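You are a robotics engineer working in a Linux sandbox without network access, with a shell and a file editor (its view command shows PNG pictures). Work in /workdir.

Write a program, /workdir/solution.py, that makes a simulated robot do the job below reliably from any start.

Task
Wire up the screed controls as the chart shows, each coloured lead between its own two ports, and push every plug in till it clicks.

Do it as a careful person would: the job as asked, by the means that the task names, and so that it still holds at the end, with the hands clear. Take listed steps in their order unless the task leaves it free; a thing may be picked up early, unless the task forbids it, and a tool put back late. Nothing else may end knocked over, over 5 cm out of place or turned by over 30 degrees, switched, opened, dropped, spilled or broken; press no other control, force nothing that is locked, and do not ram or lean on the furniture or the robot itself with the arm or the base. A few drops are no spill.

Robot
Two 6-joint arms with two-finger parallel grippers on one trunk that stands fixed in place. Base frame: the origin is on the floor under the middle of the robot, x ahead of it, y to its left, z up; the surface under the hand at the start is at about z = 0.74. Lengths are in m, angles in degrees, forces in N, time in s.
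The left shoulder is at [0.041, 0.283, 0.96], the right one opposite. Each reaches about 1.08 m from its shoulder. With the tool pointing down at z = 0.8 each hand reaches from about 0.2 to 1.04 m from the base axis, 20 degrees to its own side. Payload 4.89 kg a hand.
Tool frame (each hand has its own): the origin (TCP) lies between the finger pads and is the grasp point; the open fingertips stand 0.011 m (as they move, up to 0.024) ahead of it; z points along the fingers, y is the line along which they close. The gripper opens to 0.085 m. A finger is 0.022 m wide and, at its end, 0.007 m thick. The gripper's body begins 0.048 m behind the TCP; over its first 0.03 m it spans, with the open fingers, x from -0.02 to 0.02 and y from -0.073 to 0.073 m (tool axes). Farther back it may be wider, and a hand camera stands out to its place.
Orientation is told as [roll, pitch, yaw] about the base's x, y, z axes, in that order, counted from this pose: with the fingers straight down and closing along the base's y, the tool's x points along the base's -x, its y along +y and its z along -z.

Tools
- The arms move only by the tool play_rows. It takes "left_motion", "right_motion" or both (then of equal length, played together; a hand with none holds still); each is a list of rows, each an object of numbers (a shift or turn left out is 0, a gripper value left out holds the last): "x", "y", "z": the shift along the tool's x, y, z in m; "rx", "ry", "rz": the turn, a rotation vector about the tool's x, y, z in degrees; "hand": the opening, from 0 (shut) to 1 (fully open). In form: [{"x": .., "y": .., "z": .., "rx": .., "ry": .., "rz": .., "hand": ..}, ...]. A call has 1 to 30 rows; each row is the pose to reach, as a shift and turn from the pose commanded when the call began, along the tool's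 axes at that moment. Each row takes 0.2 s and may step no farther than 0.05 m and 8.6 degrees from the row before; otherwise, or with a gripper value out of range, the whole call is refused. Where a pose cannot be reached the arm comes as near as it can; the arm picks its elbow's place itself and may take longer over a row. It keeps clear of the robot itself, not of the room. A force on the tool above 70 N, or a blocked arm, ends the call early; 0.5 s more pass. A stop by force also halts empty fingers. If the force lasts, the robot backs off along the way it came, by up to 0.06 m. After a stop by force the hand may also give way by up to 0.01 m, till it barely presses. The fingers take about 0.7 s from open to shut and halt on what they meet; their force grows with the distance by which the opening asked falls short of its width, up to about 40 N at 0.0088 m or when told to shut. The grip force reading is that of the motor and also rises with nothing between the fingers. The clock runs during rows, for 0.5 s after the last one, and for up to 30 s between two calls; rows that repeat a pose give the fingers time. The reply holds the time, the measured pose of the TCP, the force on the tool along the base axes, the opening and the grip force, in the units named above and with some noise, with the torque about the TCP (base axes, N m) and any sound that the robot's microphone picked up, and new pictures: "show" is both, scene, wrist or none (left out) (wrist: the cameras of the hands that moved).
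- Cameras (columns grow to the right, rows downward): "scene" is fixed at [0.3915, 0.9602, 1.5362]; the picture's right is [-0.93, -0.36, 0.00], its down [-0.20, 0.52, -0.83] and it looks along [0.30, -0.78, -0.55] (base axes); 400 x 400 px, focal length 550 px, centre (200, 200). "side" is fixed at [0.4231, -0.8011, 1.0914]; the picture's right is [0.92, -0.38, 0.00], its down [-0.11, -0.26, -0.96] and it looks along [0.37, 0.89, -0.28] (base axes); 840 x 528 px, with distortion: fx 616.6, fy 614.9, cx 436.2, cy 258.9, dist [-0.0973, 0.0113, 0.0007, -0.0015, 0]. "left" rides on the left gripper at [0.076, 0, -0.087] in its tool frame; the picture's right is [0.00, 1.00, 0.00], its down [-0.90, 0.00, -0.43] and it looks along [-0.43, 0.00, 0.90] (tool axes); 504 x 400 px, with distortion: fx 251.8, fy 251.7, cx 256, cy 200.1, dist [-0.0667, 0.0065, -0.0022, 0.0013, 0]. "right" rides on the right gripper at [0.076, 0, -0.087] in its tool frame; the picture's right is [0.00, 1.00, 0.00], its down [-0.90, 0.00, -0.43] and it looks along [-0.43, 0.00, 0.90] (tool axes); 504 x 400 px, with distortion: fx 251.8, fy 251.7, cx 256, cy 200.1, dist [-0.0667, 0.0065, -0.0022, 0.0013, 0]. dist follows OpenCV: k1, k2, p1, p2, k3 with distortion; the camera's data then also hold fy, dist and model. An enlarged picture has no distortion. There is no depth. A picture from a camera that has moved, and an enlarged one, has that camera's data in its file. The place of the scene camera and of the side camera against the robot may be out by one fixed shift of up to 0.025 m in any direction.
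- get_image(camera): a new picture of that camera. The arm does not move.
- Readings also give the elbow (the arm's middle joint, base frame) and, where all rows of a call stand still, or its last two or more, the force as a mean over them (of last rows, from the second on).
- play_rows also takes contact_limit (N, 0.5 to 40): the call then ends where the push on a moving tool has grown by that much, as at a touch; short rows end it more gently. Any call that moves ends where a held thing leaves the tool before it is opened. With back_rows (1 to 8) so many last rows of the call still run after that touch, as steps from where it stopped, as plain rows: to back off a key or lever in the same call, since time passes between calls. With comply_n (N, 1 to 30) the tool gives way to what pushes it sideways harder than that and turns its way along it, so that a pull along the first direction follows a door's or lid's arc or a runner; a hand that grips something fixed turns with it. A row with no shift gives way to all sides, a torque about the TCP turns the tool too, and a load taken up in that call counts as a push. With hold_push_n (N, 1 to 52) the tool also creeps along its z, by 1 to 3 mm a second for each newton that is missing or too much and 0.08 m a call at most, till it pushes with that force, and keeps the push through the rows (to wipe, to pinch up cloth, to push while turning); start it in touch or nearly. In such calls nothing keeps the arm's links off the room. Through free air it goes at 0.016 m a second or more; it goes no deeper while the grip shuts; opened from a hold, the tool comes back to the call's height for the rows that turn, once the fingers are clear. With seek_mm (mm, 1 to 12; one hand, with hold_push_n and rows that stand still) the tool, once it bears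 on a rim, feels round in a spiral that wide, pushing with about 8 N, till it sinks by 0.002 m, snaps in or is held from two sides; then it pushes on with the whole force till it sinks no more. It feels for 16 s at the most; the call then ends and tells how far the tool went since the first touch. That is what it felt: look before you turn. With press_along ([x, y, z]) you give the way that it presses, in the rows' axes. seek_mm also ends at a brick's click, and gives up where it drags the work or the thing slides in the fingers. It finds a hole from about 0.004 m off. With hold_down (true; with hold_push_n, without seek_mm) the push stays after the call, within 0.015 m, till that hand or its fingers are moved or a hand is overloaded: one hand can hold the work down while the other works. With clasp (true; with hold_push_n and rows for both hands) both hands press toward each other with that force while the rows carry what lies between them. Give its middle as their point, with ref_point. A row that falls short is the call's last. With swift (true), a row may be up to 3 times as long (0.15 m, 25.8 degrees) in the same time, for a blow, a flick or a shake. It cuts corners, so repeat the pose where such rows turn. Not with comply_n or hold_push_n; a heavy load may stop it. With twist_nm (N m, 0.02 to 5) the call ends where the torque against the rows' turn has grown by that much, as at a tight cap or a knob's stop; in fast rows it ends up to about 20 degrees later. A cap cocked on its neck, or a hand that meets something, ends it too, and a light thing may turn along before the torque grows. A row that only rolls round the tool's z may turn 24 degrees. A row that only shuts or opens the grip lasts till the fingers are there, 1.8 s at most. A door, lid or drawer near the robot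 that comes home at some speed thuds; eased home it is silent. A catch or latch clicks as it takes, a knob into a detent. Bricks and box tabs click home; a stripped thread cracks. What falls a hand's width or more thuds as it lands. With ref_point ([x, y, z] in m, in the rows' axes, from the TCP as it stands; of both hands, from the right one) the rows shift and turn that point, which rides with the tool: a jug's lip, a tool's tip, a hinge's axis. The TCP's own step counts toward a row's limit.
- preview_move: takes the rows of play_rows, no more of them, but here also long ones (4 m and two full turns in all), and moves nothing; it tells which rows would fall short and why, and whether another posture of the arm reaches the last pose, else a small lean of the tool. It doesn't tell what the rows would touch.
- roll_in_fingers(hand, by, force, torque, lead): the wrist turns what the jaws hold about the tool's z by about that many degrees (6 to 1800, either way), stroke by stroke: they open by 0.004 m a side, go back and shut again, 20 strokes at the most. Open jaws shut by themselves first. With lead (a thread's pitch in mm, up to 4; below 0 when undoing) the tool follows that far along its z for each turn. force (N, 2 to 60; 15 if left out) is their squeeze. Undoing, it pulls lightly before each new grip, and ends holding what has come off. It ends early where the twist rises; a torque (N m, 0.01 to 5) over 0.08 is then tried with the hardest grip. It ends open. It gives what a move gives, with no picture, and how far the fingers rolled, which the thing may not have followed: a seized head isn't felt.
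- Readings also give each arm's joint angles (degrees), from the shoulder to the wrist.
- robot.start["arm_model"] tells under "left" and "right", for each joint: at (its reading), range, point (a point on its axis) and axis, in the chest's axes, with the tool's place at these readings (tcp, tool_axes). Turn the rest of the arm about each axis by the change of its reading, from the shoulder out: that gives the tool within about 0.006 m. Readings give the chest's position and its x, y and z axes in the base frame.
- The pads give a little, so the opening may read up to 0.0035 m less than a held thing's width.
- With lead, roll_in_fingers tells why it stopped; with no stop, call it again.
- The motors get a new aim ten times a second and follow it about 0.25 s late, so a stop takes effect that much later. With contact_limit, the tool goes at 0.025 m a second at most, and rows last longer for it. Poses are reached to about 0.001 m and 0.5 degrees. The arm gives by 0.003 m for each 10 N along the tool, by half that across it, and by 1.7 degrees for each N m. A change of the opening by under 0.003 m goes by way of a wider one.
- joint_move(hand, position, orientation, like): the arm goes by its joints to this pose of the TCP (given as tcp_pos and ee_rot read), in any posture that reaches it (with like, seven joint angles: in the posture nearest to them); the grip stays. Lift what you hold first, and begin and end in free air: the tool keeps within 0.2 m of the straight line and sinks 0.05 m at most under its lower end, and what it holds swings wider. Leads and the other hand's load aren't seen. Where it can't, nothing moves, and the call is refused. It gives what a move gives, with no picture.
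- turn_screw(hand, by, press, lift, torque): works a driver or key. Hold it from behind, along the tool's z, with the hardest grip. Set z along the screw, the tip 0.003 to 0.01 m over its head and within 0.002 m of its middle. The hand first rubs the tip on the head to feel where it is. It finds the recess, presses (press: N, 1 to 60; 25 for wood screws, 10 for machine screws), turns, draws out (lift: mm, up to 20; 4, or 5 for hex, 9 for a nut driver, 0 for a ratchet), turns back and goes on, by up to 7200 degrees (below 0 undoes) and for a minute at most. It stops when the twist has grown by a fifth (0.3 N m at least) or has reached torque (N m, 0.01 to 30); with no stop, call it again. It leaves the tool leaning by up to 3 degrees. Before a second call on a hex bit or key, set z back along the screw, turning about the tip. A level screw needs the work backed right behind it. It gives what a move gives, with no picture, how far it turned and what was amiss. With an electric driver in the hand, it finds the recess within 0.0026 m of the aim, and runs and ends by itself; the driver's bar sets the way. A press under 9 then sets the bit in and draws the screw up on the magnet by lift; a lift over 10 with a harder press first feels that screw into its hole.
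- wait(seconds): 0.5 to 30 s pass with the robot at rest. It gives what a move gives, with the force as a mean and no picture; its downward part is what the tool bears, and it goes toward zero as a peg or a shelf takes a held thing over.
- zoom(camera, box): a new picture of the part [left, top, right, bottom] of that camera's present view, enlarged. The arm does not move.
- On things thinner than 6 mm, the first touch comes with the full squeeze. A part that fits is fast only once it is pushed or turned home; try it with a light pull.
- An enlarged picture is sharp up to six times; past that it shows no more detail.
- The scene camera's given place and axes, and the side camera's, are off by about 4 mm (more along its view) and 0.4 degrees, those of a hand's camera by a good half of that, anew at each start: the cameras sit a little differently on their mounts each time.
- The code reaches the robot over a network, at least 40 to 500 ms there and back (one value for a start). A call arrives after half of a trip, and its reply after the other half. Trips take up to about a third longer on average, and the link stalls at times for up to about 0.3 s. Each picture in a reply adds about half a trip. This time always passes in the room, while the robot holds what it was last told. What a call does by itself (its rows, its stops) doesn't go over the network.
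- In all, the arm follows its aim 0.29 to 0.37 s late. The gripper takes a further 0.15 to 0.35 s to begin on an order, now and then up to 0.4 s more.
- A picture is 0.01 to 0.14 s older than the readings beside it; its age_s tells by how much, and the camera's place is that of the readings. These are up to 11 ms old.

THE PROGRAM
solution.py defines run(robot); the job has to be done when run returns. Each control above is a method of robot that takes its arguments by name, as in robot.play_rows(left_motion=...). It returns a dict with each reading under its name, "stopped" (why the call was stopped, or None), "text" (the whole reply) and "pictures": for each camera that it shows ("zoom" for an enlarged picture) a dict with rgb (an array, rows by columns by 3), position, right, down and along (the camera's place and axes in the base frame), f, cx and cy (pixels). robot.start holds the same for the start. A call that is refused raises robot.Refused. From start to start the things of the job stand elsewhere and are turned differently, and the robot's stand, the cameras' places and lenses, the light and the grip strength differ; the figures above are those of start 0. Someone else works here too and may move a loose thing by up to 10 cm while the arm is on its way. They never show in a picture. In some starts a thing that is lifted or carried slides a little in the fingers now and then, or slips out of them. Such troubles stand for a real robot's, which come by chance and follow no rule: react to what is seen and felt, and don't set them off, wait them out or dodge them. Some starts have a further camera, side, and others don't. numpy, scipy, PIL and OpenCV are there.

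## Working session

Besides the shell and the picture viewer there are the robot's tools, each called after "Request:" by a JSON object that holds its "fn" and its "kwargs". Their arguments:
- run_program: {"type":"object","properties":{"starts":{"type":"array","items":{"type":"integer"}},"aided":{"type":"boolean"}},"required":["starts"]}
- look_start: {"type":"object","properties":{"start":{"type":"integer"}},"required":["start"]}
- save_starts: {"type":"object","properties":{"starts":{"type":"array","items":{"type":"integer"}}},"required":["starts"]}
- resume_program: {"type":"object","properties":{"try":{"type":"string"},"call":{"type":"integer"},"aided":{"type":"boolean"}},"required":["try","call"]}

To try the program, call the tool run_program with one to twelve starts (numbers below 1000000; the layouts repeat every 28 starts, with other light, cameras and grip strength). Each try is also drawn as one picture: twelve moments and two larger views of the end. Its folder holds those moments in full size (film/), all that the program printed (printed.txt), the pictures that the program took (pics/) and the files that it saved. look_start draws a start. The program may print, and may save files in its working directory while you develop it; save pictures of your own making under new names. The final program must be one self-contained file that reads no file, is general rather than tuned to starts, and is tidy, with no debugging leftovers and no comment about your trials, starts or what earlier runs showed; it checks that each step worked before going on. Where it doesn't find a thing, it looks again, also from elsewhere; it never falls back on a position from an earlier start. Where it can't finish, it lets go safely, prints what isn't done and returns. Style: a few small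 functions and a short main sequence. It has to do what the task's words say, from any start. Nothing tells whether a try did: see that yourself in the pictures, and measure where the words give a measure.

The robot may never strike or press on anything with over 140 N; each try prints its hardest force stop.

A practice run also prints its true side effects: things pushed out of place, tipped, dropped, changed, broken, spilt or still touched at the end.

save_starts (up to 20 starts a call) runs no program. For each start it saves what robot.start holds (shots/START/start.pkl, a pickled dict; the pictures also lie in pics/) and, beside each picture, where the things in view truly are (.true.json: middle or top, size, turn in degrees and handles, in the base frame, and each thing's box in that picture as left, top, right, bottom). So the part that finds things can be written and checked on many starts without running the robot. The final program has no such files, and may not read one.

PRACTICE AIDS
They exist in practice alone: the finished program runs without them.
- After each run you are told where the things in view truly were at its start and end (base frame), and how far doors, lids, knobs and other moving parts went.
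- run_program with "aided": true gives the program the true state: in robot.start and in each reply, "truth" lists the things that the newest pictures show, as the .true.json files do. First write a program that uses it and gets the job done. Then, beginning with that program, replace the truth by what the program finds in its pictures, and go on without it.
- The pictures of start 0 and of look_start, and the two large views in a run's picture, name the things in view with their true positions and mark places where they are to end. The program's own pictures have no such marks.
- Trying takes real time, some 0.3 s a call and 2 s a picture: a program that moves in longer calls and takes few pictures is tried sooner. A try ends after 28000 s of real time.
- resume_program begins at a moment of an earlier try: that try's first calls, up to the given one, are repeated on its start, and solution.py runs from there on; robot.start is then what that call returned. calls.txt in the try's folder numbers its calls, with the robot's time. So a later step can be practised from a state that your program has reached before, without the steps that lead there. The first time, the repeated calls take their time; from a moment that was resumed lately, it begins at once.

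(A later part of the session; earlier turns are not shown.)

```bash
cd /workdir; ls; ls dev; wc -l src/*.py; cat dev/build.sh dev/final.sh
```

```text
dev
pics
runs
shots
solution.py
src
start0
a.png
b.png
base.py
build.sh
col.py
ed.py
final.sh
kin.py
lay.py
lib.py
maps.py
mont.py
ports1.py
shim.py
shimhead.py
showlog.py
side0.png
side1.png
side2.png
side3.png
side4.png
sol_014.py
src_v2
src_v3
sum.py
t1.py
t10.py
t11.py
t2.py
t3.py
t4.py
t5.py
t6.py
t7.py
t8.py
t9.py
x_collect.py
x_lift.py
x_tilt.py
   86 src/1_head.py
  230 src/2_see.py
  122 src/3_rig.py
  194 src/4_survey.py
  390 src/5_hands.py
  142 src/6_plan.py
 1164 total
cd /workdir; cat src/1_head.py dev/shimhead.py src/[2-8]_*.py dev/shim.py > solution.py; python3 -c "import solution"
cd /workdir; cat src/[1-8]_*.py | grep -v "^ *DBG(" > solution.py; python3 -c "import solution"
```

```bash
cd /workdir; cat src/1_head.py src/2_see.py src/3_rig.py
```

```text
"""Wire up the screed controls as the chart shows.

The hand cameras find the ten ports and read the chart. Then the bench is looked over
before every step. A step either seats one plug (grip it, push it in till it clicks, try
it with a light pull) or lifts a whole lead by its middle and lays it out elsewhere, so
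that no loose lead is ever trapped under a finished one.
"""
import re
from collections import Counter
from dataclasses import dataclass, field, replace
from itertools import combinations

import cv2
import numpy as np
from scipy import ndimage
from scipy.optimize import least_squares
from scipy.spatial import cKDTree
from scipy.spatial.transform import Rotation

# The robot. Lengths are in m, angles in degrees, forces in N.
SIDE = {"left": 1, "right": -1}
AHEAD, LEFT, UP = np.eye(3)
FINGERS_DOWN = np.diag([-1.0, 1.0, -1.0])
FULL_OPENING = 0.085
EMPTY = 0.0012              # shut fingers read less than this
FINGERTIP = 0.024           # ahead of the TCP, with the fingers nearly shut
FINGER_HALF_WIDTH = 0.011

# The parts. Along a plug, lengths count from its middle toward its pin.
PORT_COUNT = 10
PORT_HEIGHT = 0.036         # above the bench
BENCH_DEPTH = 0.30          # in front of the ports
LOOP_DEPTH = 0.205          # how far a lead with both plugs in reaches over the bench
EASY_SPAN = 0.28            # plugs up to this far apart do not drag each other
HALF_GAP = 0.038            # half the distance between the plugs of a relaxed lead
CABLE_LENGTH, CABLE_RADIUS, PLUG_RADIUS = 0.365, 0.0022, 0.0075
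PLUG_TAIL, BODY_REAR, BODY_FRONT, COLLAR_FRONT, PIN_TIP = -0.025, -0.013, 0.0075, 0.015, 0.025
# Hue and saturation of each lead, measured against the wood of the bench.
COLOURS = {"red": (30, 0.34), "yellow": (84, 0.29), "blue": (-103, 0.37),
           "green": (-177, 0.16), "purple": (-78, 0.28)}
# Hue of each lead as the chart draws it, measured against its paper.
INKS = {"red": 0, "yellow": 50, "green": 140, "blue": 220, "purple": 275}

# The way of working.
MAP_STEP, CABLE_STEP = 0.001, 0.005
HOVER = 0.075               # height of a close look above the grasp
LOW, HIGH = 0.055, 0.13     # least and greatest lift of a carried plug
LEANS = (0, 5, 10, 15)      # a forward lean lengthens the reach
HANG, TILT = 0.28, 30       # height and outward tilt at which a whole lead is carried
ARC_HEIGHT = 0.235          # a lead lifted by its middle leaves the bench by this height,
ARC = ((0, 0), (0.08, 0.17), (0.19, 0.34), (0.32, 0.51), (0.51, 0.68), (0.81, 0.85), (1, 1))  # on this curve
TOUCH, SNAG = 3.5, 5        # forces at which the hand has met something, or a lead is caught
PATIENCE = 14               # steps without a newly seated plug before giving up


class Setback(Exception):
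    """A step did not work; the hand lets go and the bench is looked over again."""


def frame(yaw, pitch=0.0):
    """Columns: ahead, left and up for a heading and a nose-up pitch."""
    return Rotation.from_euler("yz", [-pitch, yaw], degrees=True).as_matrix()


def grid(origin, first, firsts, second, seconds):
    """Points origin + a * first + b * second, with a down the rows and b along them."""
    return origin + firsts[:, None, None] * first + seconds[None, :, None] * second


def square(middle, half):
    """The points of a level map round a point."""
    steps = np.arange(-half, half, MAP_STEP)
    return grid(middle, AHEAD, steps, LEFT, steps)


def box_around(centre, half):
    return centre + np.array([[a, b, c] for a in (-1, 1) for b in (-1, 1) for c in (-1, 1)]) * half


def turn_between(yaw, other):
    return (other - yaw + 180) % 360 - 180


def distance_to(point, points):
    """Level distance from a point to the nearest of some points."""
    return np.linalg.norm((np.reshape(points, (-1, 3)) - point)[:, :2], axis=1).min(initial=9.0)


# ---------------------------------------------------------------- pictures

class View:
    """A hand camera's picture, placed in the base frame with its mount's error taken out."""

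    def __init__(self, picture, mount=np.zeros(6), wood=None):
        self.picture, self.wood = picture, wood
        self.rgb = picture["rgb"]
        axes = np.column_stack([picture[k] for k in ("right", "down", "along")])
        self.position = picture["position"] + axes @ mount[:3]
        self.axes = axes @ Rotation.from_rotvec(mount[3:]).as_matrix()
        self.focal = np.array([picture["f"], picture.get("fy", picture["f"])])
        self.centre = np.array([picture["cx"], picture["cy"]]) - 0.5
        self.dist = np.asarray(picture.get("dist", np.zeros(5)), float)

    def project(self, points):
        d = (np.asarray(points) - self.position) @ self.axes
        x, y = np.moveaxis(np.clip(d[..., :2] / np.maximum(d[..., 2:], 1e-3), -1.6, 1.6), -1, 0)
        k1, k2, p1, p2, k3 = self.dist
        r2 = x * x + y * y
        s = 1 + r2 * (k1 + r2 * (k2 + r2 * k3))
        bent = [x * s + 2 * p1 * x * y + p2 * (r2 + 2 * x * x), y * s + p1 * (r2 + 2 * y * y) + 2 * p2 * x * y]
        return self.centre + self.focal * np.stack(bent, -1)

    def at_height(self, points, z):
        """Where the lines of sight through the points reach the height z."""
        d = points - self.position
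        return self.position + d * (z - self.position[2]) / d[..., 2:]

    def sample(self, points):
        """The colours seen at an array (rows by columns by 3) of points; black outside the picture."""
        return cv2.remap(np.float32(self.rgb), self.project(points).astype(np.float32), None, cv2.INTER_LINEAR)

    def chroma(self, points):
        """Colour as a complex number, 0 for wood and for black, and brightness, 1 for wood."""
        r, g, b = np.moveaxis(self.sample(points) / self.wood, -1, 0)
        return ((r - g) / 2 ** 0.5 + 1j * (r + g - 2 * b) / 6 ** 0.5) / 3, (r + g + b) / 3

    def cover(self, points, dimmest=0.2):
        """For each colour, how fully (0 to 1) a lead of that colour fills each point."""
        chroma, light = self.chroma(points)
        chroma = chroma / np.maximum(light, dimmest)
        off = {c: abs(np.angle(chroma * np.exp(-1j * np.radians(hue)), deg=True)) for c, (hue, _) in COLOURS.items()}
        nearest = np.minimum(np.min(list(off.values()), axis=0), 20)
        return {c: np.clip((abs(chroma) / full - 0.3) / 0.4, 0, 1) * (off[c] <= nearest)
                for c, (_, full) in COLOURS.items()}


def find_holes(view, face_x, height):
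    """Points on the sight lines to the ports: dark discs, each inside a lighter nut."""
    step = 0.0004
    points = grid(np.array([face_x, view.position[1], height]), UP, np.arange(-0.04, 0.04, step),
                  LEFT, np.arange(-0.45, 0.45, step))
    light = cv2.GaussianBlur(np.log(view.sample(points).max(-1) + 8), (0, 0), 1)
    radius = np.hypot(*np.mgrid[-20:21, -20:21]) * step
    nut = cv2.erode(light, np.uint8(abs(radius - 0.0068) < 0.0003))
    score = cv2.GaussianBlur(nut - cv2.dilate(light, np.uint8(radius < 0.0017)), (0, 0), 1)
    holes = []
    for i, j in np.argwhere((score == ndimage.maximum_filter(score, 41)) & (score > 0.3)):
        if 20 <= i < len(light) - 20 and 20 <= j < light.shape[1] - 20:
            near = np.s_[i - 20:i + 21, j - 20:j + 21]
            dark = np.maximum(nut[i, j] - score[i, j] / 2 - light[near], 0) * (radius < 0.0034)
            holes.append(np.tensordot(dark, points[near], 2) / dark.sum())
    return holes


def read_chart(view, behind_x):
    """The lead colour at each port, left to right, from a line that cuts all ten drawn lead ends."""
    votes = Counter()
    step, names = 0.0007, list(INKS)
    for slope in np.linspace(-0.08, 0.08, 9):
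        seen = view.sample(grid(np.array([behind_x, 0, 0]), UP, np.arange(0.8, 1.05, 0.002),
                                np.array([0, -1.0, slope]), np.arange(-0.6, 0.6, step))) + 1
        paper = cv2.morphologyEx(seen, cv2.MORPH_CLOSE, np.ones((1, 21)))
        light = paper.sum(-1)
        on_sheet = cv2.erode(light, np.ones((1, 15))) > 0.7 * light.max(1, keepdims=True)
        for line, inked in zip(seen / paper, on_sheet & (np.ptp(seen / paper, axis=-1) > 0.14)):
            runs = [run for run, in ndimage.find_objects(ndimage.label(inked)[0])]
            marks = [line[run].mean(0) for run in runs if 0.001 < (run.stop - run.start) * step < 0.007]
            if len(marks) == PORT_COUNT:
                hues = cv2.cvtColor(np.float32([marks]), cv2.COLOR_RGB2HSV)[0, :, 0]
                ends = [min(names, key=lambda name: abs(turn_between(INKS[name], hue))) for hue in hues]
                if sorted(ends) == sorted(names * 2):
                    votes[tuple(ends)] += 1
    ranked = votes.most_common(2) + [(None, 0)] * 2
    return ranked[0][0] if ranked[0][1] >= 4 + 3 * ranked[1][1] else None


# ---------------------------------------------------------------- plugs

@dataclass
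class Plug:
    """A plug, or a spot of its cable, with the heading of its pin."""
    colour: str
    middle: np.ndarray
    yaw: float
    score: float = 0.0

    @property
    def axes(self):
        return frame(self.yaw)

    def point(self, along):
        return self.middle + np.multiply.outer(along, self.axes[:, 0])

    def local(self, points):
        """How far the points lie ahead of the plug's middle, and how far to its left."""
        offsets = (points - self.middle) @ self.axes
        return offsets[..., 0], offsets[..., 1]


def plug_template(yaw):
    """Weights that give 1 on a plug with this heading, and little on cables or on a plug the other way round."""
    steps = np.arange(-32, 33) * MAP_STEP
    along, across = Plug("", np.zeros(3), yaw).local(grid(np.zeros(3), AHEAD, steps, LEFT, steps))
    body, aside = (along > BODY_REAR - 0.001) & (along < BODY_FRONT), abs(across)
    tail = (along > -0.031) & (along < -0.016) & (aside < np.interp(along, [-0.029, BODY_REAR], [CABLE_RADIUS, 0.0045]))
    parts = [(0.8, body & (aside > 0.002) & (aside < 0.007)),
             (0.2, tail),
             (-0.35, (along > 0.010) & (along < 0.020) & (aside < 0.006)),
             (-0.35, (along > -0.026) & (along < -0.017) & (abs(aside - 0.008) < 0.0025)),
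             (-0.35, body & (abs(aside - 0.0105) < 0.0025))]
    return np.float32(sum(weight * part / part.sum() for weight, part in parts))


HEADINGS = np.arange(-180, 180, 6)
TEMPLATES = [plug_template(yaw) for yaw in HEADINGS]


def find_plugs(colour, cover, points):
    """Plugs of one colour in a map of the bench (rows along x, columns along y), best first."""
    cover = np.float32(cover)
    solid = cv2.blur(cover, (11, 11))
    padded, plugs = np.pad(cover, 44), []
    for _ in range(6):
        i, j = np.unravel_index(solid.argmax(), solid.shape)
        if solid[i, j] < 0.5:
            break
        scores = np.stack([cv2.matchTemplate(padded[i:i + 89, j:j + 89], t, cv2.TM_CCORR) for t in TEMPLATES])
        k, di, dj = np.unravel_index(scores.argmax(), scores.shape)
        near = np.argwhere(scores > scores.max() - 0.025) - [k, di, dj]
        near[:, 0] = (near[:, 0] + 30) % 60 - 30
        turn, *shift = near[abs(near).max(1) <= 4].mean(0)
        middle = points[i, j] + np.array([di - 12 + shift[0], dj - 12 + shift[1], 0]) * MAP_STEP
        plugs.append(Plug(colour, middle, HEADINGS[k] + 6 * turn, scores.max()))
        cv2.circle(solid, (int(j), int(i)), 13, 0, -1)
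    return distinct([p for p in plugs if p.score > 0.55])


def distinct(plugs):
    """The plugs, best first, without repeated sightings of the same one."""
    kept = []
    for plug in sorted(plugs, key=lambda p: -p.score):
        if all(np.linalg.norm(p.point(-0.003) - plug.point(-0.003)) > 0.0125 for p in kept):
            kept.append(plug)
    return kept


def crown(plug, alongs):
    """Points on top of a plug's body, a row for each distance along it."""
    angles = np.radians(np.linspace(-30, 30, 9))
    return plug.point(alongs)[:, None] + PLUG_RADIUS * np.c_[0 * angles, np.sin(angles), np.cos(angles)] @ plug.axes.T


def slide_of(view, plug):
    """How far ahead of its expected place a plug's coloured body ends at the collar; None if it is not there."""
    step = 0.0002
    alongs = np.arange(-0.030, 0.028, step)
    points = crown(plug, alongs)
    own = view.cover(points, dimmest=0.06)[plug.colour].mean(1)
    shade = np.log(view.sample(points).mean(1) + 5)
    jump = np.linalg.norm(np.roll(shade, -4, 0) - np.roll(shade, 4, 0), axis=1)
    behind = np.convolve(own, np.full(90, 1 / 90))[:len(own)]
    ahead = np.convolve(own[::-1], np.r_[np.zeros(3), np.full(15, 1 / 15)])[:len(own)][::-1]
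    score = (jump * np.maximum(behind - ahead, 0))[50:-10]
    return alongs[50 + score.argmax()] - BODY_FRONT if score.max() > 0.1 else None


def pieces_of(cover):
    """The connected stretches in one colour's map, each as an array of (row, column), without specks."""
    labels, _ = ndimage.label(cover > 0.3, np.ones((3, 3)))
    cells = ndimage.value_indices(labels, ignore_value=0).values()
    return [np.transpose(piece) for piece in cells if cover[piece].sum() > 30]


def lying_on(cover):
    """Pairs (upper, lower) of colours: in a map, the upper lead fills a break in the lower one."""
    pieces = {colour: pieces_of(part) for colour, part in cover.items()}
    leads = {colour: cKDTree(np.concatenate(found)) for colour, found in pieces.items() if found}
    pairs = set()
    for lower in leads:
        for one, other in combinations(pieces[lower], 2):
            gaps, nearest = cKDTree(one).query(other)
            if gaps.min() * MAP_STEP < 0.035:
                across = np.linspace(other[gaps.argmin()], one[nearest[gaps.argmin()]], 9)[3:-3]
                pairs |= {(upper, lower) for upper in leads if upper != lower and leads[upper].query(across)[0].min() < 1}
    return pairs


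def follow_cable(view, plug):
    """The course of a plug's cable from its tail on, as spots that point back along it."""
    turns, reach = np.arange(-24, 25, 4), np.arange(0.003, 0.016, 0.001)
    course, unseen = [replace(plug, middle=plug.point(PLUG_TAIL))], 0
    while len(course) < CABLE_LENGTH / CABLE_STEP - 3 and unseen < 8:
        options = [replace(course[-1], yaw=course[-1].yaw + turn) for turn in turns]
        scores = view.cover(np.stack([option.point(-reach) for option in options]))[plug.colour].mean(1)
        best = options[np.argmax(scores - abs(turns) / 300)]
        course.append(replace(best, middle=best.point(-CABLE_STEP), yaw=turn_between(0, best.yaw)))
        unseen = 0 if scores.max() > 0.25 else unseen + 1
    return course[:len(course) - unseen]


def find_cable(view, spot):
    """The stretch of cable at or beside a spot, or None."""
    offsets = np.array([(across, turn) for across in np.arange(-0.016, 0.0161, MAP_STEP) for turn in range(-30, 31, 6)])
    options = [replace(spot, middle=spot.middle + across * spot.axes[:, 1], yaw=spot.yaw + turn) for across, turn in offsets]
    scores = view.cover(np.stack([option.point(np.linspace(-0.01, 0.01, 11)) for option in options]))[spot.colour].mean(1)
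    best = np.argmax(scores - 10 * abs(offsets[:, 0]))
    across, turn = offsets[(scores > scores[best] - 0.1) & (abs(offsets[:, 0] - offsets[best, 0]) < 0.005)].mean(0)
    return replace(spot, middle=spot.middle + across * spot.axes[:, 1], yaw=spot.yaw + turn) if scores[best] > 0.6 else None


def clutter_at(view, spot):
    """The area (square mm) of other cables where the fingers would come down round a spot; more if the spot is hidden."""
    across = np.arange(-0.022, 0.0221, MAP_STEP)
    cover = view.cover(grid(spot.middle, spot.axes[:, 0], np.arange(-0.014, 0.0141, MAP_STEP), spot.axes[:, 1], across))
    own = np.sum(cover[spot.colour][:, abs(across) < 0.007] > 0.5)
    return sum(np.sum(part > 0.5) for part in cover.values()) - own + 3 * max(0, 70 - own) + max(0, own - 260)


# ---------------------------------------------------------------- the robot

@dataclass
class Pose:
    position: np.ndarray
    axes: np.ndarray

    @property
    def heading(self):
        return np.degrees(np.arctan2(-self.axes[0, 1], self.axes[1, 1]))

    def shifted(self, by):
        return Pose(self.position + by, self.axes)

    def at_height(self, z):
        return self.shifted(UP * (z - self.position[2]))

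    def step_to(self, other):
        """Shift (m) and turn (degrees) to the other pose, in this one's axes."""
        turn = Rotation.from_matrix(self.axes.T @ other.axes).as_rotvec(degrees=True)
        return np.r_[self.axes.T @ (other.position - self.position), turn]

    def after(self, step):
        turn = Rotation.from_rotvec(step[3:], degrees=True).as_matrix()
        return Pose(self.position + self.axes @ step[:3], self.axes @ turn)


def tool_pose(position, yaw=0.0, lean=0.0):
    """Fingers down, leaning forward by lean, with the camera on the side opposite to the heading."""
    return Pose(np.array(position, float), frame(yaw, lean) @ FINGERS_DOWN)


def trace(pose, waypoints, stride):
    """Poses, one for each row, along straight lines through the waypoints."""
    poses = []
    for target in waypoints:
        step = pose.step_to(target)
        count = int(max(1, np.ceil(np.linalg.norm(step[:3]) / stride), np.ceil(np.linalg.norm(step[3:]) / 8)))
        poses += [pose.after(step * k / count) for k in range(1, count + 1)]
        pose = target
    return poses


class Rig:
    """The robot, with its commanded poses, its last readings and what is known of its cameras."""

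    def __init__(self, robot):
        self.robot, self.reading, self.sounds = robot, robot.start, []
        self.aim = {hand: self.pose(hand) for hand in SIDE}
        self.mount = {hand: np.zeros(6) for hand in SIDE}
        self.wood, self.last_look = {hand: None for hand in SIDE}, {}
        self.base = {hand: np.add(robot.start["arm_model"][hand]["point"][0], robot.start["chest position"]) for hand in SIDE}

    def pose(self, hand):
        turn = Rotation.from_euler("xyz", self.reading[hand + "_ee_rot"], degrees=True).as_matrix()
        return Pose(np.array(self.reading[hand + "_tcp_pos"], float), turn @ FINGERS_DOWN)

    def width(self, hand):
        return self.reading[hand + "_width"]

    def play(self, rows, **options):
        """Play each hand's rows; tells whether they ran to their end."""
        self.reading = self.robot.play_rows(**{hand + "_motion": r for hand, r in rows.items()}, **options)
        self.sounds += re.findall(r"\w+", " ".join(re.findall(r"heard:(.*)", self.reading["text"])))
        if self.reading["stopped"]:
            self.aim.update({hand: self.pose(hand) for hand in rows})
        return not self.reading["stopped"]

    def move(self, paths, stride=0.045, opening=None, **options):
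        """Take each hand through its waypoints, all at once; tells whether nothing stopped them."""
        poses = {hand: trace(self.aim[hand], path, stride) for hand, path in paths.items()}
        count = max(map(len, poses.values())) + 1
        grip = {} if opening is None else {"hand": opening / FULL_OPENING}
        for first in range(0, count, 30):
            rows = {}
            for hand, path in poses.items():
                part = [path[min(k, len(path) - 1)] for k in range(first, min(first + 30, count))]
                steps = [self.aim[hand].step_to(pose).tolist() for pose in part]
                rows[hand] = [dict(zip(("x", "y", "z", "rx", "ry", "rz"), step), **grip) for step in steps]
                self.aim[hand] = part[-1]
            if not self.play(rows, **options):
                return False
        return True

    def settle(self, hand, target, within=0.0008):
        """Go to a pose in free air, and take out what the arm misses it by."""
        self.move({hand: [target]})
        for _ in range(2):
            miss = self.pose(hand).step_to(target)
            if np.linalg.norm(miss[:3]) < within and np.linalg.norm(miss[3:]) < 1:
                break
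            self.aim[hand] = self.pose(hand)
            self.move({hand: [target]})

    def grip(self, hand, opening):
        """Set the opening, and give the width that the fingers come to."""
        self.play({hand: [{"hand": opening / FULL_OPENING}] * 2})
        return self.width(hand)

    def reaches(self, hand, pose):
        """Whether the arm gets there with its elbow still a little bent and its wrist within range."""
        x, y, z = pose.position - 0.242 * pose.axes[:, 2] - self.base[hand]
        stretch = np.hypot(np.sqrt(max(x * x + y * y - 0.134 ** 2, 0)) - 0.1, z)
        bearing = np.degrees(np.arctan2(y, x) + SIDE[hand] * np.arcsin(0.134 / max(np.hypot(x, y), 0.134)))
        return stretch < 0.805 and abs(pose.heading - bearing) < 165

    def look(self, hand):
        picture = self.robot.get_image(camera=hand)["pictures"][hand]
        self.last_look[hand] = picture, self.pose(hand)
        return View(picture, self.mount[hand], self.wood[hand])

    def zoom(self, hand, points):
        """An enlarged picture that takes in the points."""
        (picture, then), now = self.last_look[hand], self.pose(hand)
        pixels = View(picture, self.mount[hand]).project(then.position + (points - now.position) @ now.axes @ then.axes.T)
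        size = picture["rgb"].shape[1::-1]
        low = np.clip(pixels.min(0), 0, np.subtract(size, 40))
        high = np.clip(pixels.max(0), low + 40, size)
        picture = self.robot.zoom(camera=hand, box=[int(v) for v in np.r_[low, high]])["pictures"]["zoom"]
        return View(picture, self.mount[hand], self.wood[hand])
```

```bash
cd /workdir; cat src/4_survey.py src/6_plan.py
```

```text
# ---------------------------------------------------------------- the survey

def group_holes(views, face_x, height):
    """Rough places of the ports, left to right, and sightings (view, port number, pixel) of them."""
    found = [(view, hole) for view in views for hole in find_holes(view, face_x, height)]
    found = [(view, hole, view.at_height(hole, height)) for view, hole in found]
    if not found:
        return np.zeros((0, 3)), []
    middle_x = np.median([place[0] for _, _, place in found])
    found = sorted((f for f in found if abs(f[2][0] - middle_x) < 0.017), key=lambda f: -f[2][1])
    numbers = np.cumsum(np.r_[0, -np.diff([place[1] for _, _, place in found]) > 0.025])
    places = np.array([np.mean([f[2] for f, n in zip(found, numbers) if n == k], 0) for k in range(numbers[-1] + 1)])
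    return places, [(view, n, view.project(hole)) for (view, hole, _), n in zip(found, numbers)]


def adjust(places, sightings, hand_of):
    """Fit the ports, in one level row, together with the errors of both cameras' mounts."""
    def unpack(q):
        mounts = dict(zip(SIDE, q[:12].reshape(2, 6) * np.repeat([0.003, 0.005], 3)))
        y = places[:, 1] + 0.01 * q[15:]
        x = places[:, 0].mean() + 0.01 * q[12] + 0.05 * q[13] * (y - y.mean())
        return mounts, np.c_[x, y, places[:, 2] + 0.01 * q[14]]

    def misses(q):
        mounts, ports = unpack(q)
        views = {view: View(view.picture, mounts[hand]) for view, hand in hand_of.items()}
        return np.r_[np.ravel([views[view].project(ports[n]) - pixel for view, n, pixel in sightings]) / 0.25, q]

    rough = least_squares(misses, np.zeros(15 + len(places)), loss="soft_l1", f_scale=4)
    fit = least_squares(misses, rough.x, loss="cauchy", f_scale=3)
    return *unpack(fit.x), np.median(abs(fit.fun[:2 * len(sightings)])) * 0.25


@dataclass
class Bench:
    """What stays put: the ports from left to right, the way into them, and the chart's colour for each."""
    ports: np.ndarray
    wiring: tuple = ()

    @property
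    def top(self):
        return self.ports[0, 2] - PORT_HEIGHT

    @property
    def yaw(self):
        x, y, _ = self.ports[0] - self.ports[-1]
        return np.degrees(np.arctan2(-x, y))

    def clearance(self, points):
        """How far the points are in front of the boxes."""
        return (self.ports[0] - points) @ frame(self.yaw)[:, 0]

    def place(self, colour, y, clearance, height=PLUG_RADIUS):
        """A plug that lies on the bench and points at the boxes."""
        middle = np.array([self.ports[0, 0], y, self.top + height])
        return Plug(colour, middle + (self.clearance(middle) - clearance) * frame(self.yaw)[:, 0], self.yaw)

    def ports_of(self, colour, but=()):
        return [port for port, wanted in enumerate(self.wiring) if wanted == colour and port not in but]

    def home_of(self, colour):
        """The y midway between a lead's ports."""
        return self.ports[self.ports_of(colour), 1].mean()

    def seat(self, port):
        """The plug as it sits in a port once it has clicked."""
        return Plug(self.wiring[port], self.ports[port] - COLLAR_FRONT * frame(self.yaw)[:, 0], self.yaw)


def mirrored(rig, x, y, z, yaw=0, lean=0, middle=0.0):
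    """Take both hands, open, to poses that mirror each other, and give their pictures."""
    rig.move({hand: [tool_pose([x, middle + s * y, z], s * yaw, lean)] for hand, s in SIDE.items()}, opening=FULL_OPENING)
    return {rig.look(hand): hand for hand in SIDE}


def find_ports(rig):
    """Look at the row of boxes from several sides; this also calibrates the hand cameras."""
    for middle, back in ((0, 0), (0.08, 0.04), (-0.08, 0.04)):
        hand_of = {}
        for x, y, z, yaw, lean in ((0.80, 0.38, 0.89, -35, 15), (0.80, 0.20, 0.88, 30, 15), (0.76, 0.2, 1.0, 0, 55)):
            hand_of.update(mirrored(rig, x - back, y, z, yaw, lean, middle))
        places, sightings = group_holes(list(hand_of), 0.89, 0.74 + PORT_HEIGHT)
        seen_twice = np.flatnonzero(np.bincount([n for _, n, _ in sightings], minlength=1) >= 2)
        if len(places) > PORT_COUNT and len(seen_twice) == PORT_COUNT:
            sightings = [(view, list(seen_twice).index(n), pixel) for view, n, pixel in sightings if n in seen_twice]
            places = places[seen_twice]
        if len(places) == PORT_COUNT:
            mounts, ports, error = adjust(places, sightings, hand_of)
            if error < 0.5:
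                rig.mount = mounts
                return Bench(ports)
    raise Setback("the ten ports were not found")


def lookout(bench, hand, shift=np.zeros(3)):
    """The pose from which a hand's camera overlooks its half of the bench."""
    return tool_pose(bench.ports.mean(0) + [-0.16, SIDE[hand] * 0.27, 0.27] + shift)


def measure_wood(rig, bench):
    """Note the colour of the bench in each camera, as the reference for all other colours."""
    rig.move({hand: [lookout(bench, hand)] for hand in SIDE})
    points = grid(bench.ports.mean(0) - PORT_HEIGHT * UP, -AHEAD, np.arange(0.03, 0.24, 0.004), LEFT, np.arange(-0.45, 0.45, 0.004))
    for hand in SIDE:
        seen = rig.look(hand).sample(points).reshape(-1, 3)
        rig.wood[hand] = np.median(seen[seen.min(1) > 0], 0)


def find_wiring(rig, bench):
    """Read the chart behind the boxes."""
    centre = bench.ports.mean(0) + [0.26, 0, 0.15]
    for x, z, lean in ((0.76, 1.0, 60), (0.70, 1.1, 55), (0.80, 1.05, 65)):
        rig.move({hand: [tool_pose([x, s * 0.2, z], -s * 12, lean)] for hand, s in SIDE.items()})
        for shift in (0, 0.12, -0.12):
            for hand in SIDE:
                wiring = read_chart(rig.zoom(hand, box_around(centre + shift * LEFT, [0, 0.26, 0.07])), centre[0])
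                if wiring:
                    return wiring
    raise Setback("the chart could not be read")


def survey(rig):
    bench = find_ports(rig)
    measure_wood(rig, bench)
    bench.wiring = find_wiring(rig, bench)
    return bench


# ---------------------------------------------------------------- looking over the bench

@dataclass
class Scene:
    """The leads as last seen from above."""
    leads: dict         # for each colour, the points that it covers
    loose: list         # plugs
    seated: set         # ports
    stacked: set        # (upper, lower) colours where leads cross

    def points_of(self, colours):
        return np.concatenate([np.zeros((0, 3))] + [self.leads[colour] for colour in colours])

    def plugs_of(self, colour):
        return [plug for plug in self.loose if plug.colour == colour]


def still_in(view, bench, port):
    seat = bench.seat(port)
    return view.cover(crown(seat, np.linspace(-0.011, 0.003, 8)))[seat.colour].mean() > 0.4


def map_half(rig, bench, hand, clicked):
    """Map a hand's half of the bench from two enlarged pictures: the points, each colour's cover, the ports still done."""
    origin, side = bench.ports.mean(0) + (PLUG_RADIUS - PORT_HEIGHT) * UP, SIDE[hand]
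    points = grid(origin + side * 0.3 * LEFT, AHEAD, np.arange(-BENCH_DEPTH, 0, MAP_STEP), LEFT, np.arange(-0.36, 0.36, MAP_STEP))
    views = [rig.zoom(hand, box_around(origin + [-BENCH_DEPTH / 2, side * y, 0], [BENCH_DEPTH / 2 + 0.01, 0.19, 0]))
             for y in (0.12, 0.48)]
    seated = {port for port in clicked for view in views if still_in(view, bench, port)}
    free = bench.clearance(points) > 0.002
    for port in seated:
        for spot in views[0].at_height(bench.seat(port).point(np.array([-0.018, -0.008, 0.002])), origin[2]):
            free &= np.linalg.norm(points - spot, axis=-1) > 0.011
    inner, outer = (view.cover(points) for view in views)
    return points, {colour: np.maximum(inner[colour], outer[colour]) * free for colour in COLOURS}, seated


def overlook(rig, bench, clicked, shift):
    """The scene as both hands see it from above."""
    if not rig.move({hand: [lookout(bench, hand, shift)] for hand in SIDE}, opening=FULL_OPENING):
        raise Setback("a hand is held back")
    scene, found = Scene({colour: np.zeros((0, 3)) for colour in COLOURS}, [], set(), set()), []
    for hand, side in SIDE.items():
        points, cover, seated = map_half(rig, bench, hand, clicked)
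        own_half = side * (points[..., 1] - bench.ports[:, 1].mean()) > 0
        scene.seated |= seated
        scene.stacked |= lying_on(cover)
        for colour, part in cover.items():
            found += find_plugs(colour, part, points)
            for cells in (tuple(piece.T) for piece in pieces_of(part)):
                scene.leads[colour] = np.r_[scene.leads[colour], points[cells][own_half[cells] & (part[cells] > 0.5)]]
    for colour in COLOURS:
        scene.loose += distinct([plug for plug in found if plug.colour == colour])[:len(bench.ports_of(colour, but=scene.seated))]
    return scene


def look_over(rig, bench, clicked):
    """The scene now; if plugs are missing, the best of several looks from different places."""
    scenes = []
    for shift in ([0, 0, 0], [-0.04, 0.09, -0.02], [0, -0.09, 0.03]):
        scenes.append(overlook(rig, bench, clicked, np.array(shift)))
        if len(scenes[-1].loose) + len(scenes[-1].seated) == PORT_COUNT:
            break
    return max(scenes, key=lambda scene: len(scene.loose) + 2 * len(scene.seated))


# ---------------------------------------------------------------- what to do next

@dataclass
class Progress:
    """The ports that have clicked, and what has been tried since the last one did."""
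    clicked: set = field(default_factory=set)
    tried: list = field(default_factory=list)               # places at which a grip was tried
    rearranged: Counter = field(default_factory=Counter)    # how often each lead was moved to suit its ports
    steps: int = 0

    def tries_at(self, spot):
        return sum(distance_to(spot.middle, place) < 0.012 for place in self.tried)

    def add(self, port):
        if port not in self.clicked:
            self.tried, self.rearranged, self.steps = [], Counter(), 0
        self.clicked.add(port)


def under_loop(bench, colour, points):
    """Whether some of the points lie where this lead will hang once both its plugs are in."""
    left, right = bench.ports[bench.ports_of(colour), 1]
    return np.sum((bench.clearance(points) < LOOP_DEPTH) & (points[:, 1] < left + 0.025) & (points[:, 1] > right - 0.025)) > 40


def next_lead(bench, scene, unfinished):
    """The lead to move now, and whether it can go to its ports or must first make way for others."""
    above = {c: {upper for upper, lower in scene.stacked if lower == c} for c in unfinished}
    hinder = {c: above[c] | {o for o in unfinished - {c} if under_loop(bench, c, scene.leads[o])} for c in unfinished}

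    def way_home(colour):
        return abs(scene.leads[colour][:, 1].mean() - bench.home_of(colour))

    def to_park(waiting, lying):
        """The fewest leads to move aside, uppermost first, so that all that wait can be wired."""
        ready = {c for c in waiting if not hinder[c] & lying}
        if ready or not waiting:
            return to_park(waiting - ready, lying - ready) if ready else []
        in_way = [c for c in sorted(lying) if any(c in hinder[other] for other in waiting)]
        uppermost = [c for c in in_way if all(c in above[upper] for upper in above[c] & lying)] or in_way
        return min(([c] + to_park(waiting, lying - {c}) for c in uppermost), key=lambda cs: sum(1 - way_home(c) for c in cs))

    begun = [c for c in sorted(unfinished) if len(bench.ports_of(c, but=scene.seated)) == 1]
    ready = begun or [c for c in sorted(unfinished) if not hinder[c] & unfinished]
    return (min(ready, key=way_home), True) if ready else (to_park(unfinished, unfinished)[0], False)


def laying_place(rig, bench, scene, colour, ready):
    """The hand and the y for laying a lead out: by its own ports if it is ready, else where it hinders no other."""
    waiting = {c for c in COLOURS if bench.ports_of(c, but=scene.seated)} - {colour}
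    loops = [np.linspace(*bench.ports[bench.ports_of(c), 1] + [0.01, -0.01], 10) for c in waiting]
    needed = np.concatenate([scene.points_of(waiting)[:, 1]] + loops)
    others = scene.points_of(set(COLOURS) - {colour})
    by_plugs = others[abs(bench.clearance(others) - 0.11) < 0.045, 1]
    now, home = scene.leads[colour][:, 1].mean(), bench.home_of(colour)

    def cost(y):
        room, gap = abs(abs(by_plugs - y) - HALF_GAP).min(initial=1), abs(needed - y).min(initial=1)
        in_way = 30 * max(0, 0.075 - gap) + 2 * max(0, 0.105 - gap)
        return 12 * max(0, 0.028 - room) + (abs(y - home) if ready else in_way + (abs(y - home) + abs(y - now)) / 2)

    for y in sorted(bench.ports[:, 1].mean() + np.arange(-0.58, 0.581, 0.005), key=cost):
        for hand in sorted(SIDE, key=lambda h: -SIDE[h] * (now + y)):
            if all(rig.reaches(hand, landing(bench, colour, at, SIDE[hand])[0].shifted(0.05 * UP)) for at in (now, y)):
                return hand, y
    raise Setback(f"the {colour} lead is out of reach")


def awkwardness(rig, bench, scene, plug, port):
    """How unwise it is to take this plug to this port as its lead now lies; less than 1 is fine."""
    seat, plugs, ports = bench.seat(port), scene.plugs_of(plug.colour), bench.ports_of(plug.colour, but=scene.seated)
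    if not way_to_carry(rig, bench, plug, seat):
        return np.inf
    crowding = max(plan_grasp(bench, scene, p, scene.leads)[1] + 3 * max(0, 0.8 - p.score) for p in plugs)
    if len(plugs) == 1:
        return 2.4 * min(crowding, 1.5) + len(ports) - 1
    partner = partner_of(bench, scene, plug)
    on_left = plug.middle[1] > partner.middle[1]
    twists = 3 * (on_left != (port == ports[0])) + 2 * (on_left != (seat.middle[1] > partner.middle[1]))
    buries = distance_to(partner.middle, seat.point(np.arange(-0.14, 0.03, 0.01))) < 0.03
    drags = any(upper == plug.colour and scene.plugs_of(lower) for upper, lower in scene.stacked)
    askew = sum(abs(turn_between(bench.yaw, p.yaw)) > 70 for p in plugs)
    stretch = max(0, distance_to(partner.middle, seat.middle) - EASY_SPAN)
    return (2.4 * min(crowding, 1.5) + twists + 2 * buries + drags + askew + 30 * stretch
            + 0.1 * distance_to(plug.middle, seat.middle))


def advance(rig, bench, scene, progress):
    """Make the one move that helps most: seat a plug, lay a lead out anew, or free a plug."""
    in_sight = {c for c in COLOURS if len(scene.leads[c]) and (scene.plugs_of(c) or len(bench.ports_of(c, but=scene.seated)) == 1)}
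    if not in_sight:
        raise Setback("the remaining leads are not in sight")
    colour, ready = next_lead(bench, scene, in_sight)
    ports = bench.ports_of(colour, but=scene.seated)
    moves = [(awkwardness(rig, bench, scene, plug, port) + 1.2 * progress.tries_at(plug), plug, port)
             for plug in scene.plugs_of(colour) for port in ports if ready]
    cost, plug, port = min(moves, key=lambda move: move[0], default=(np.inf, None, None))
    DBG("step", rig, scene, colour, plug, port, cost, ready, progress.rearranged[colour])
    if cost < (1 if len(ports) == 2 else 2.4) + progress.rearranged[colour]:
        progress.tried.append(plug.middle)
        seat_plug(rig, bench, scene, plug, port)
        progress.add(port)
    elif len(ports) == 2:
        progress.rearranged[colour] += ready
        lay_out(rig, bench, scene, progress, colour, *laying_place(rig, bench, scene, colour, ready))
    else:
        progress.rearranged[colour] += 1
        draw_out(rig, bench, scene, progress, colour, ports[0])


def wire_up(rig, bench):
    """Go on step by step till a look shows all plugs in, or nothing helps; gives the ports that are done."""
    progress, seated = Progress(), set()
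    while progress.steps <= PATIENCE:
        progress.steps += 1
        try:
            scene = look_over(rig, bench, progress.clicked)
            seated = scene.seated
            if len(seated) == PORT_COUNT or progress.steps > PATIENCE:
                break
            advance(rig, bench, scene, progress)
        except (Setback, rig.robot.Refused) as trouble:
            DBG("setback", rig, trouble)
            print(f"Looking again: {trouble}.")
        for hand in SIDE:
            let_go(rig, bench, hand)
    return seated


def run(robot):
    rig = Rig(robot)
    try:
        bench = survey(rig)
    except (Setback, robot.Refused) as trouble:
        print(f"Nothing is wired: {trouble}.")
        return
    DBG("bench", rig, bench)
    seated = wire_up(rig, bench)
    missing = [f"{colour} plug in port {port + 1} from the left" for port, colour in enumerate(bench.wiring) if port not in seated]
    print("Not done: " + ", ".join(missing) + "." if missing else "All ten plugs have clicked into their ports.")
```

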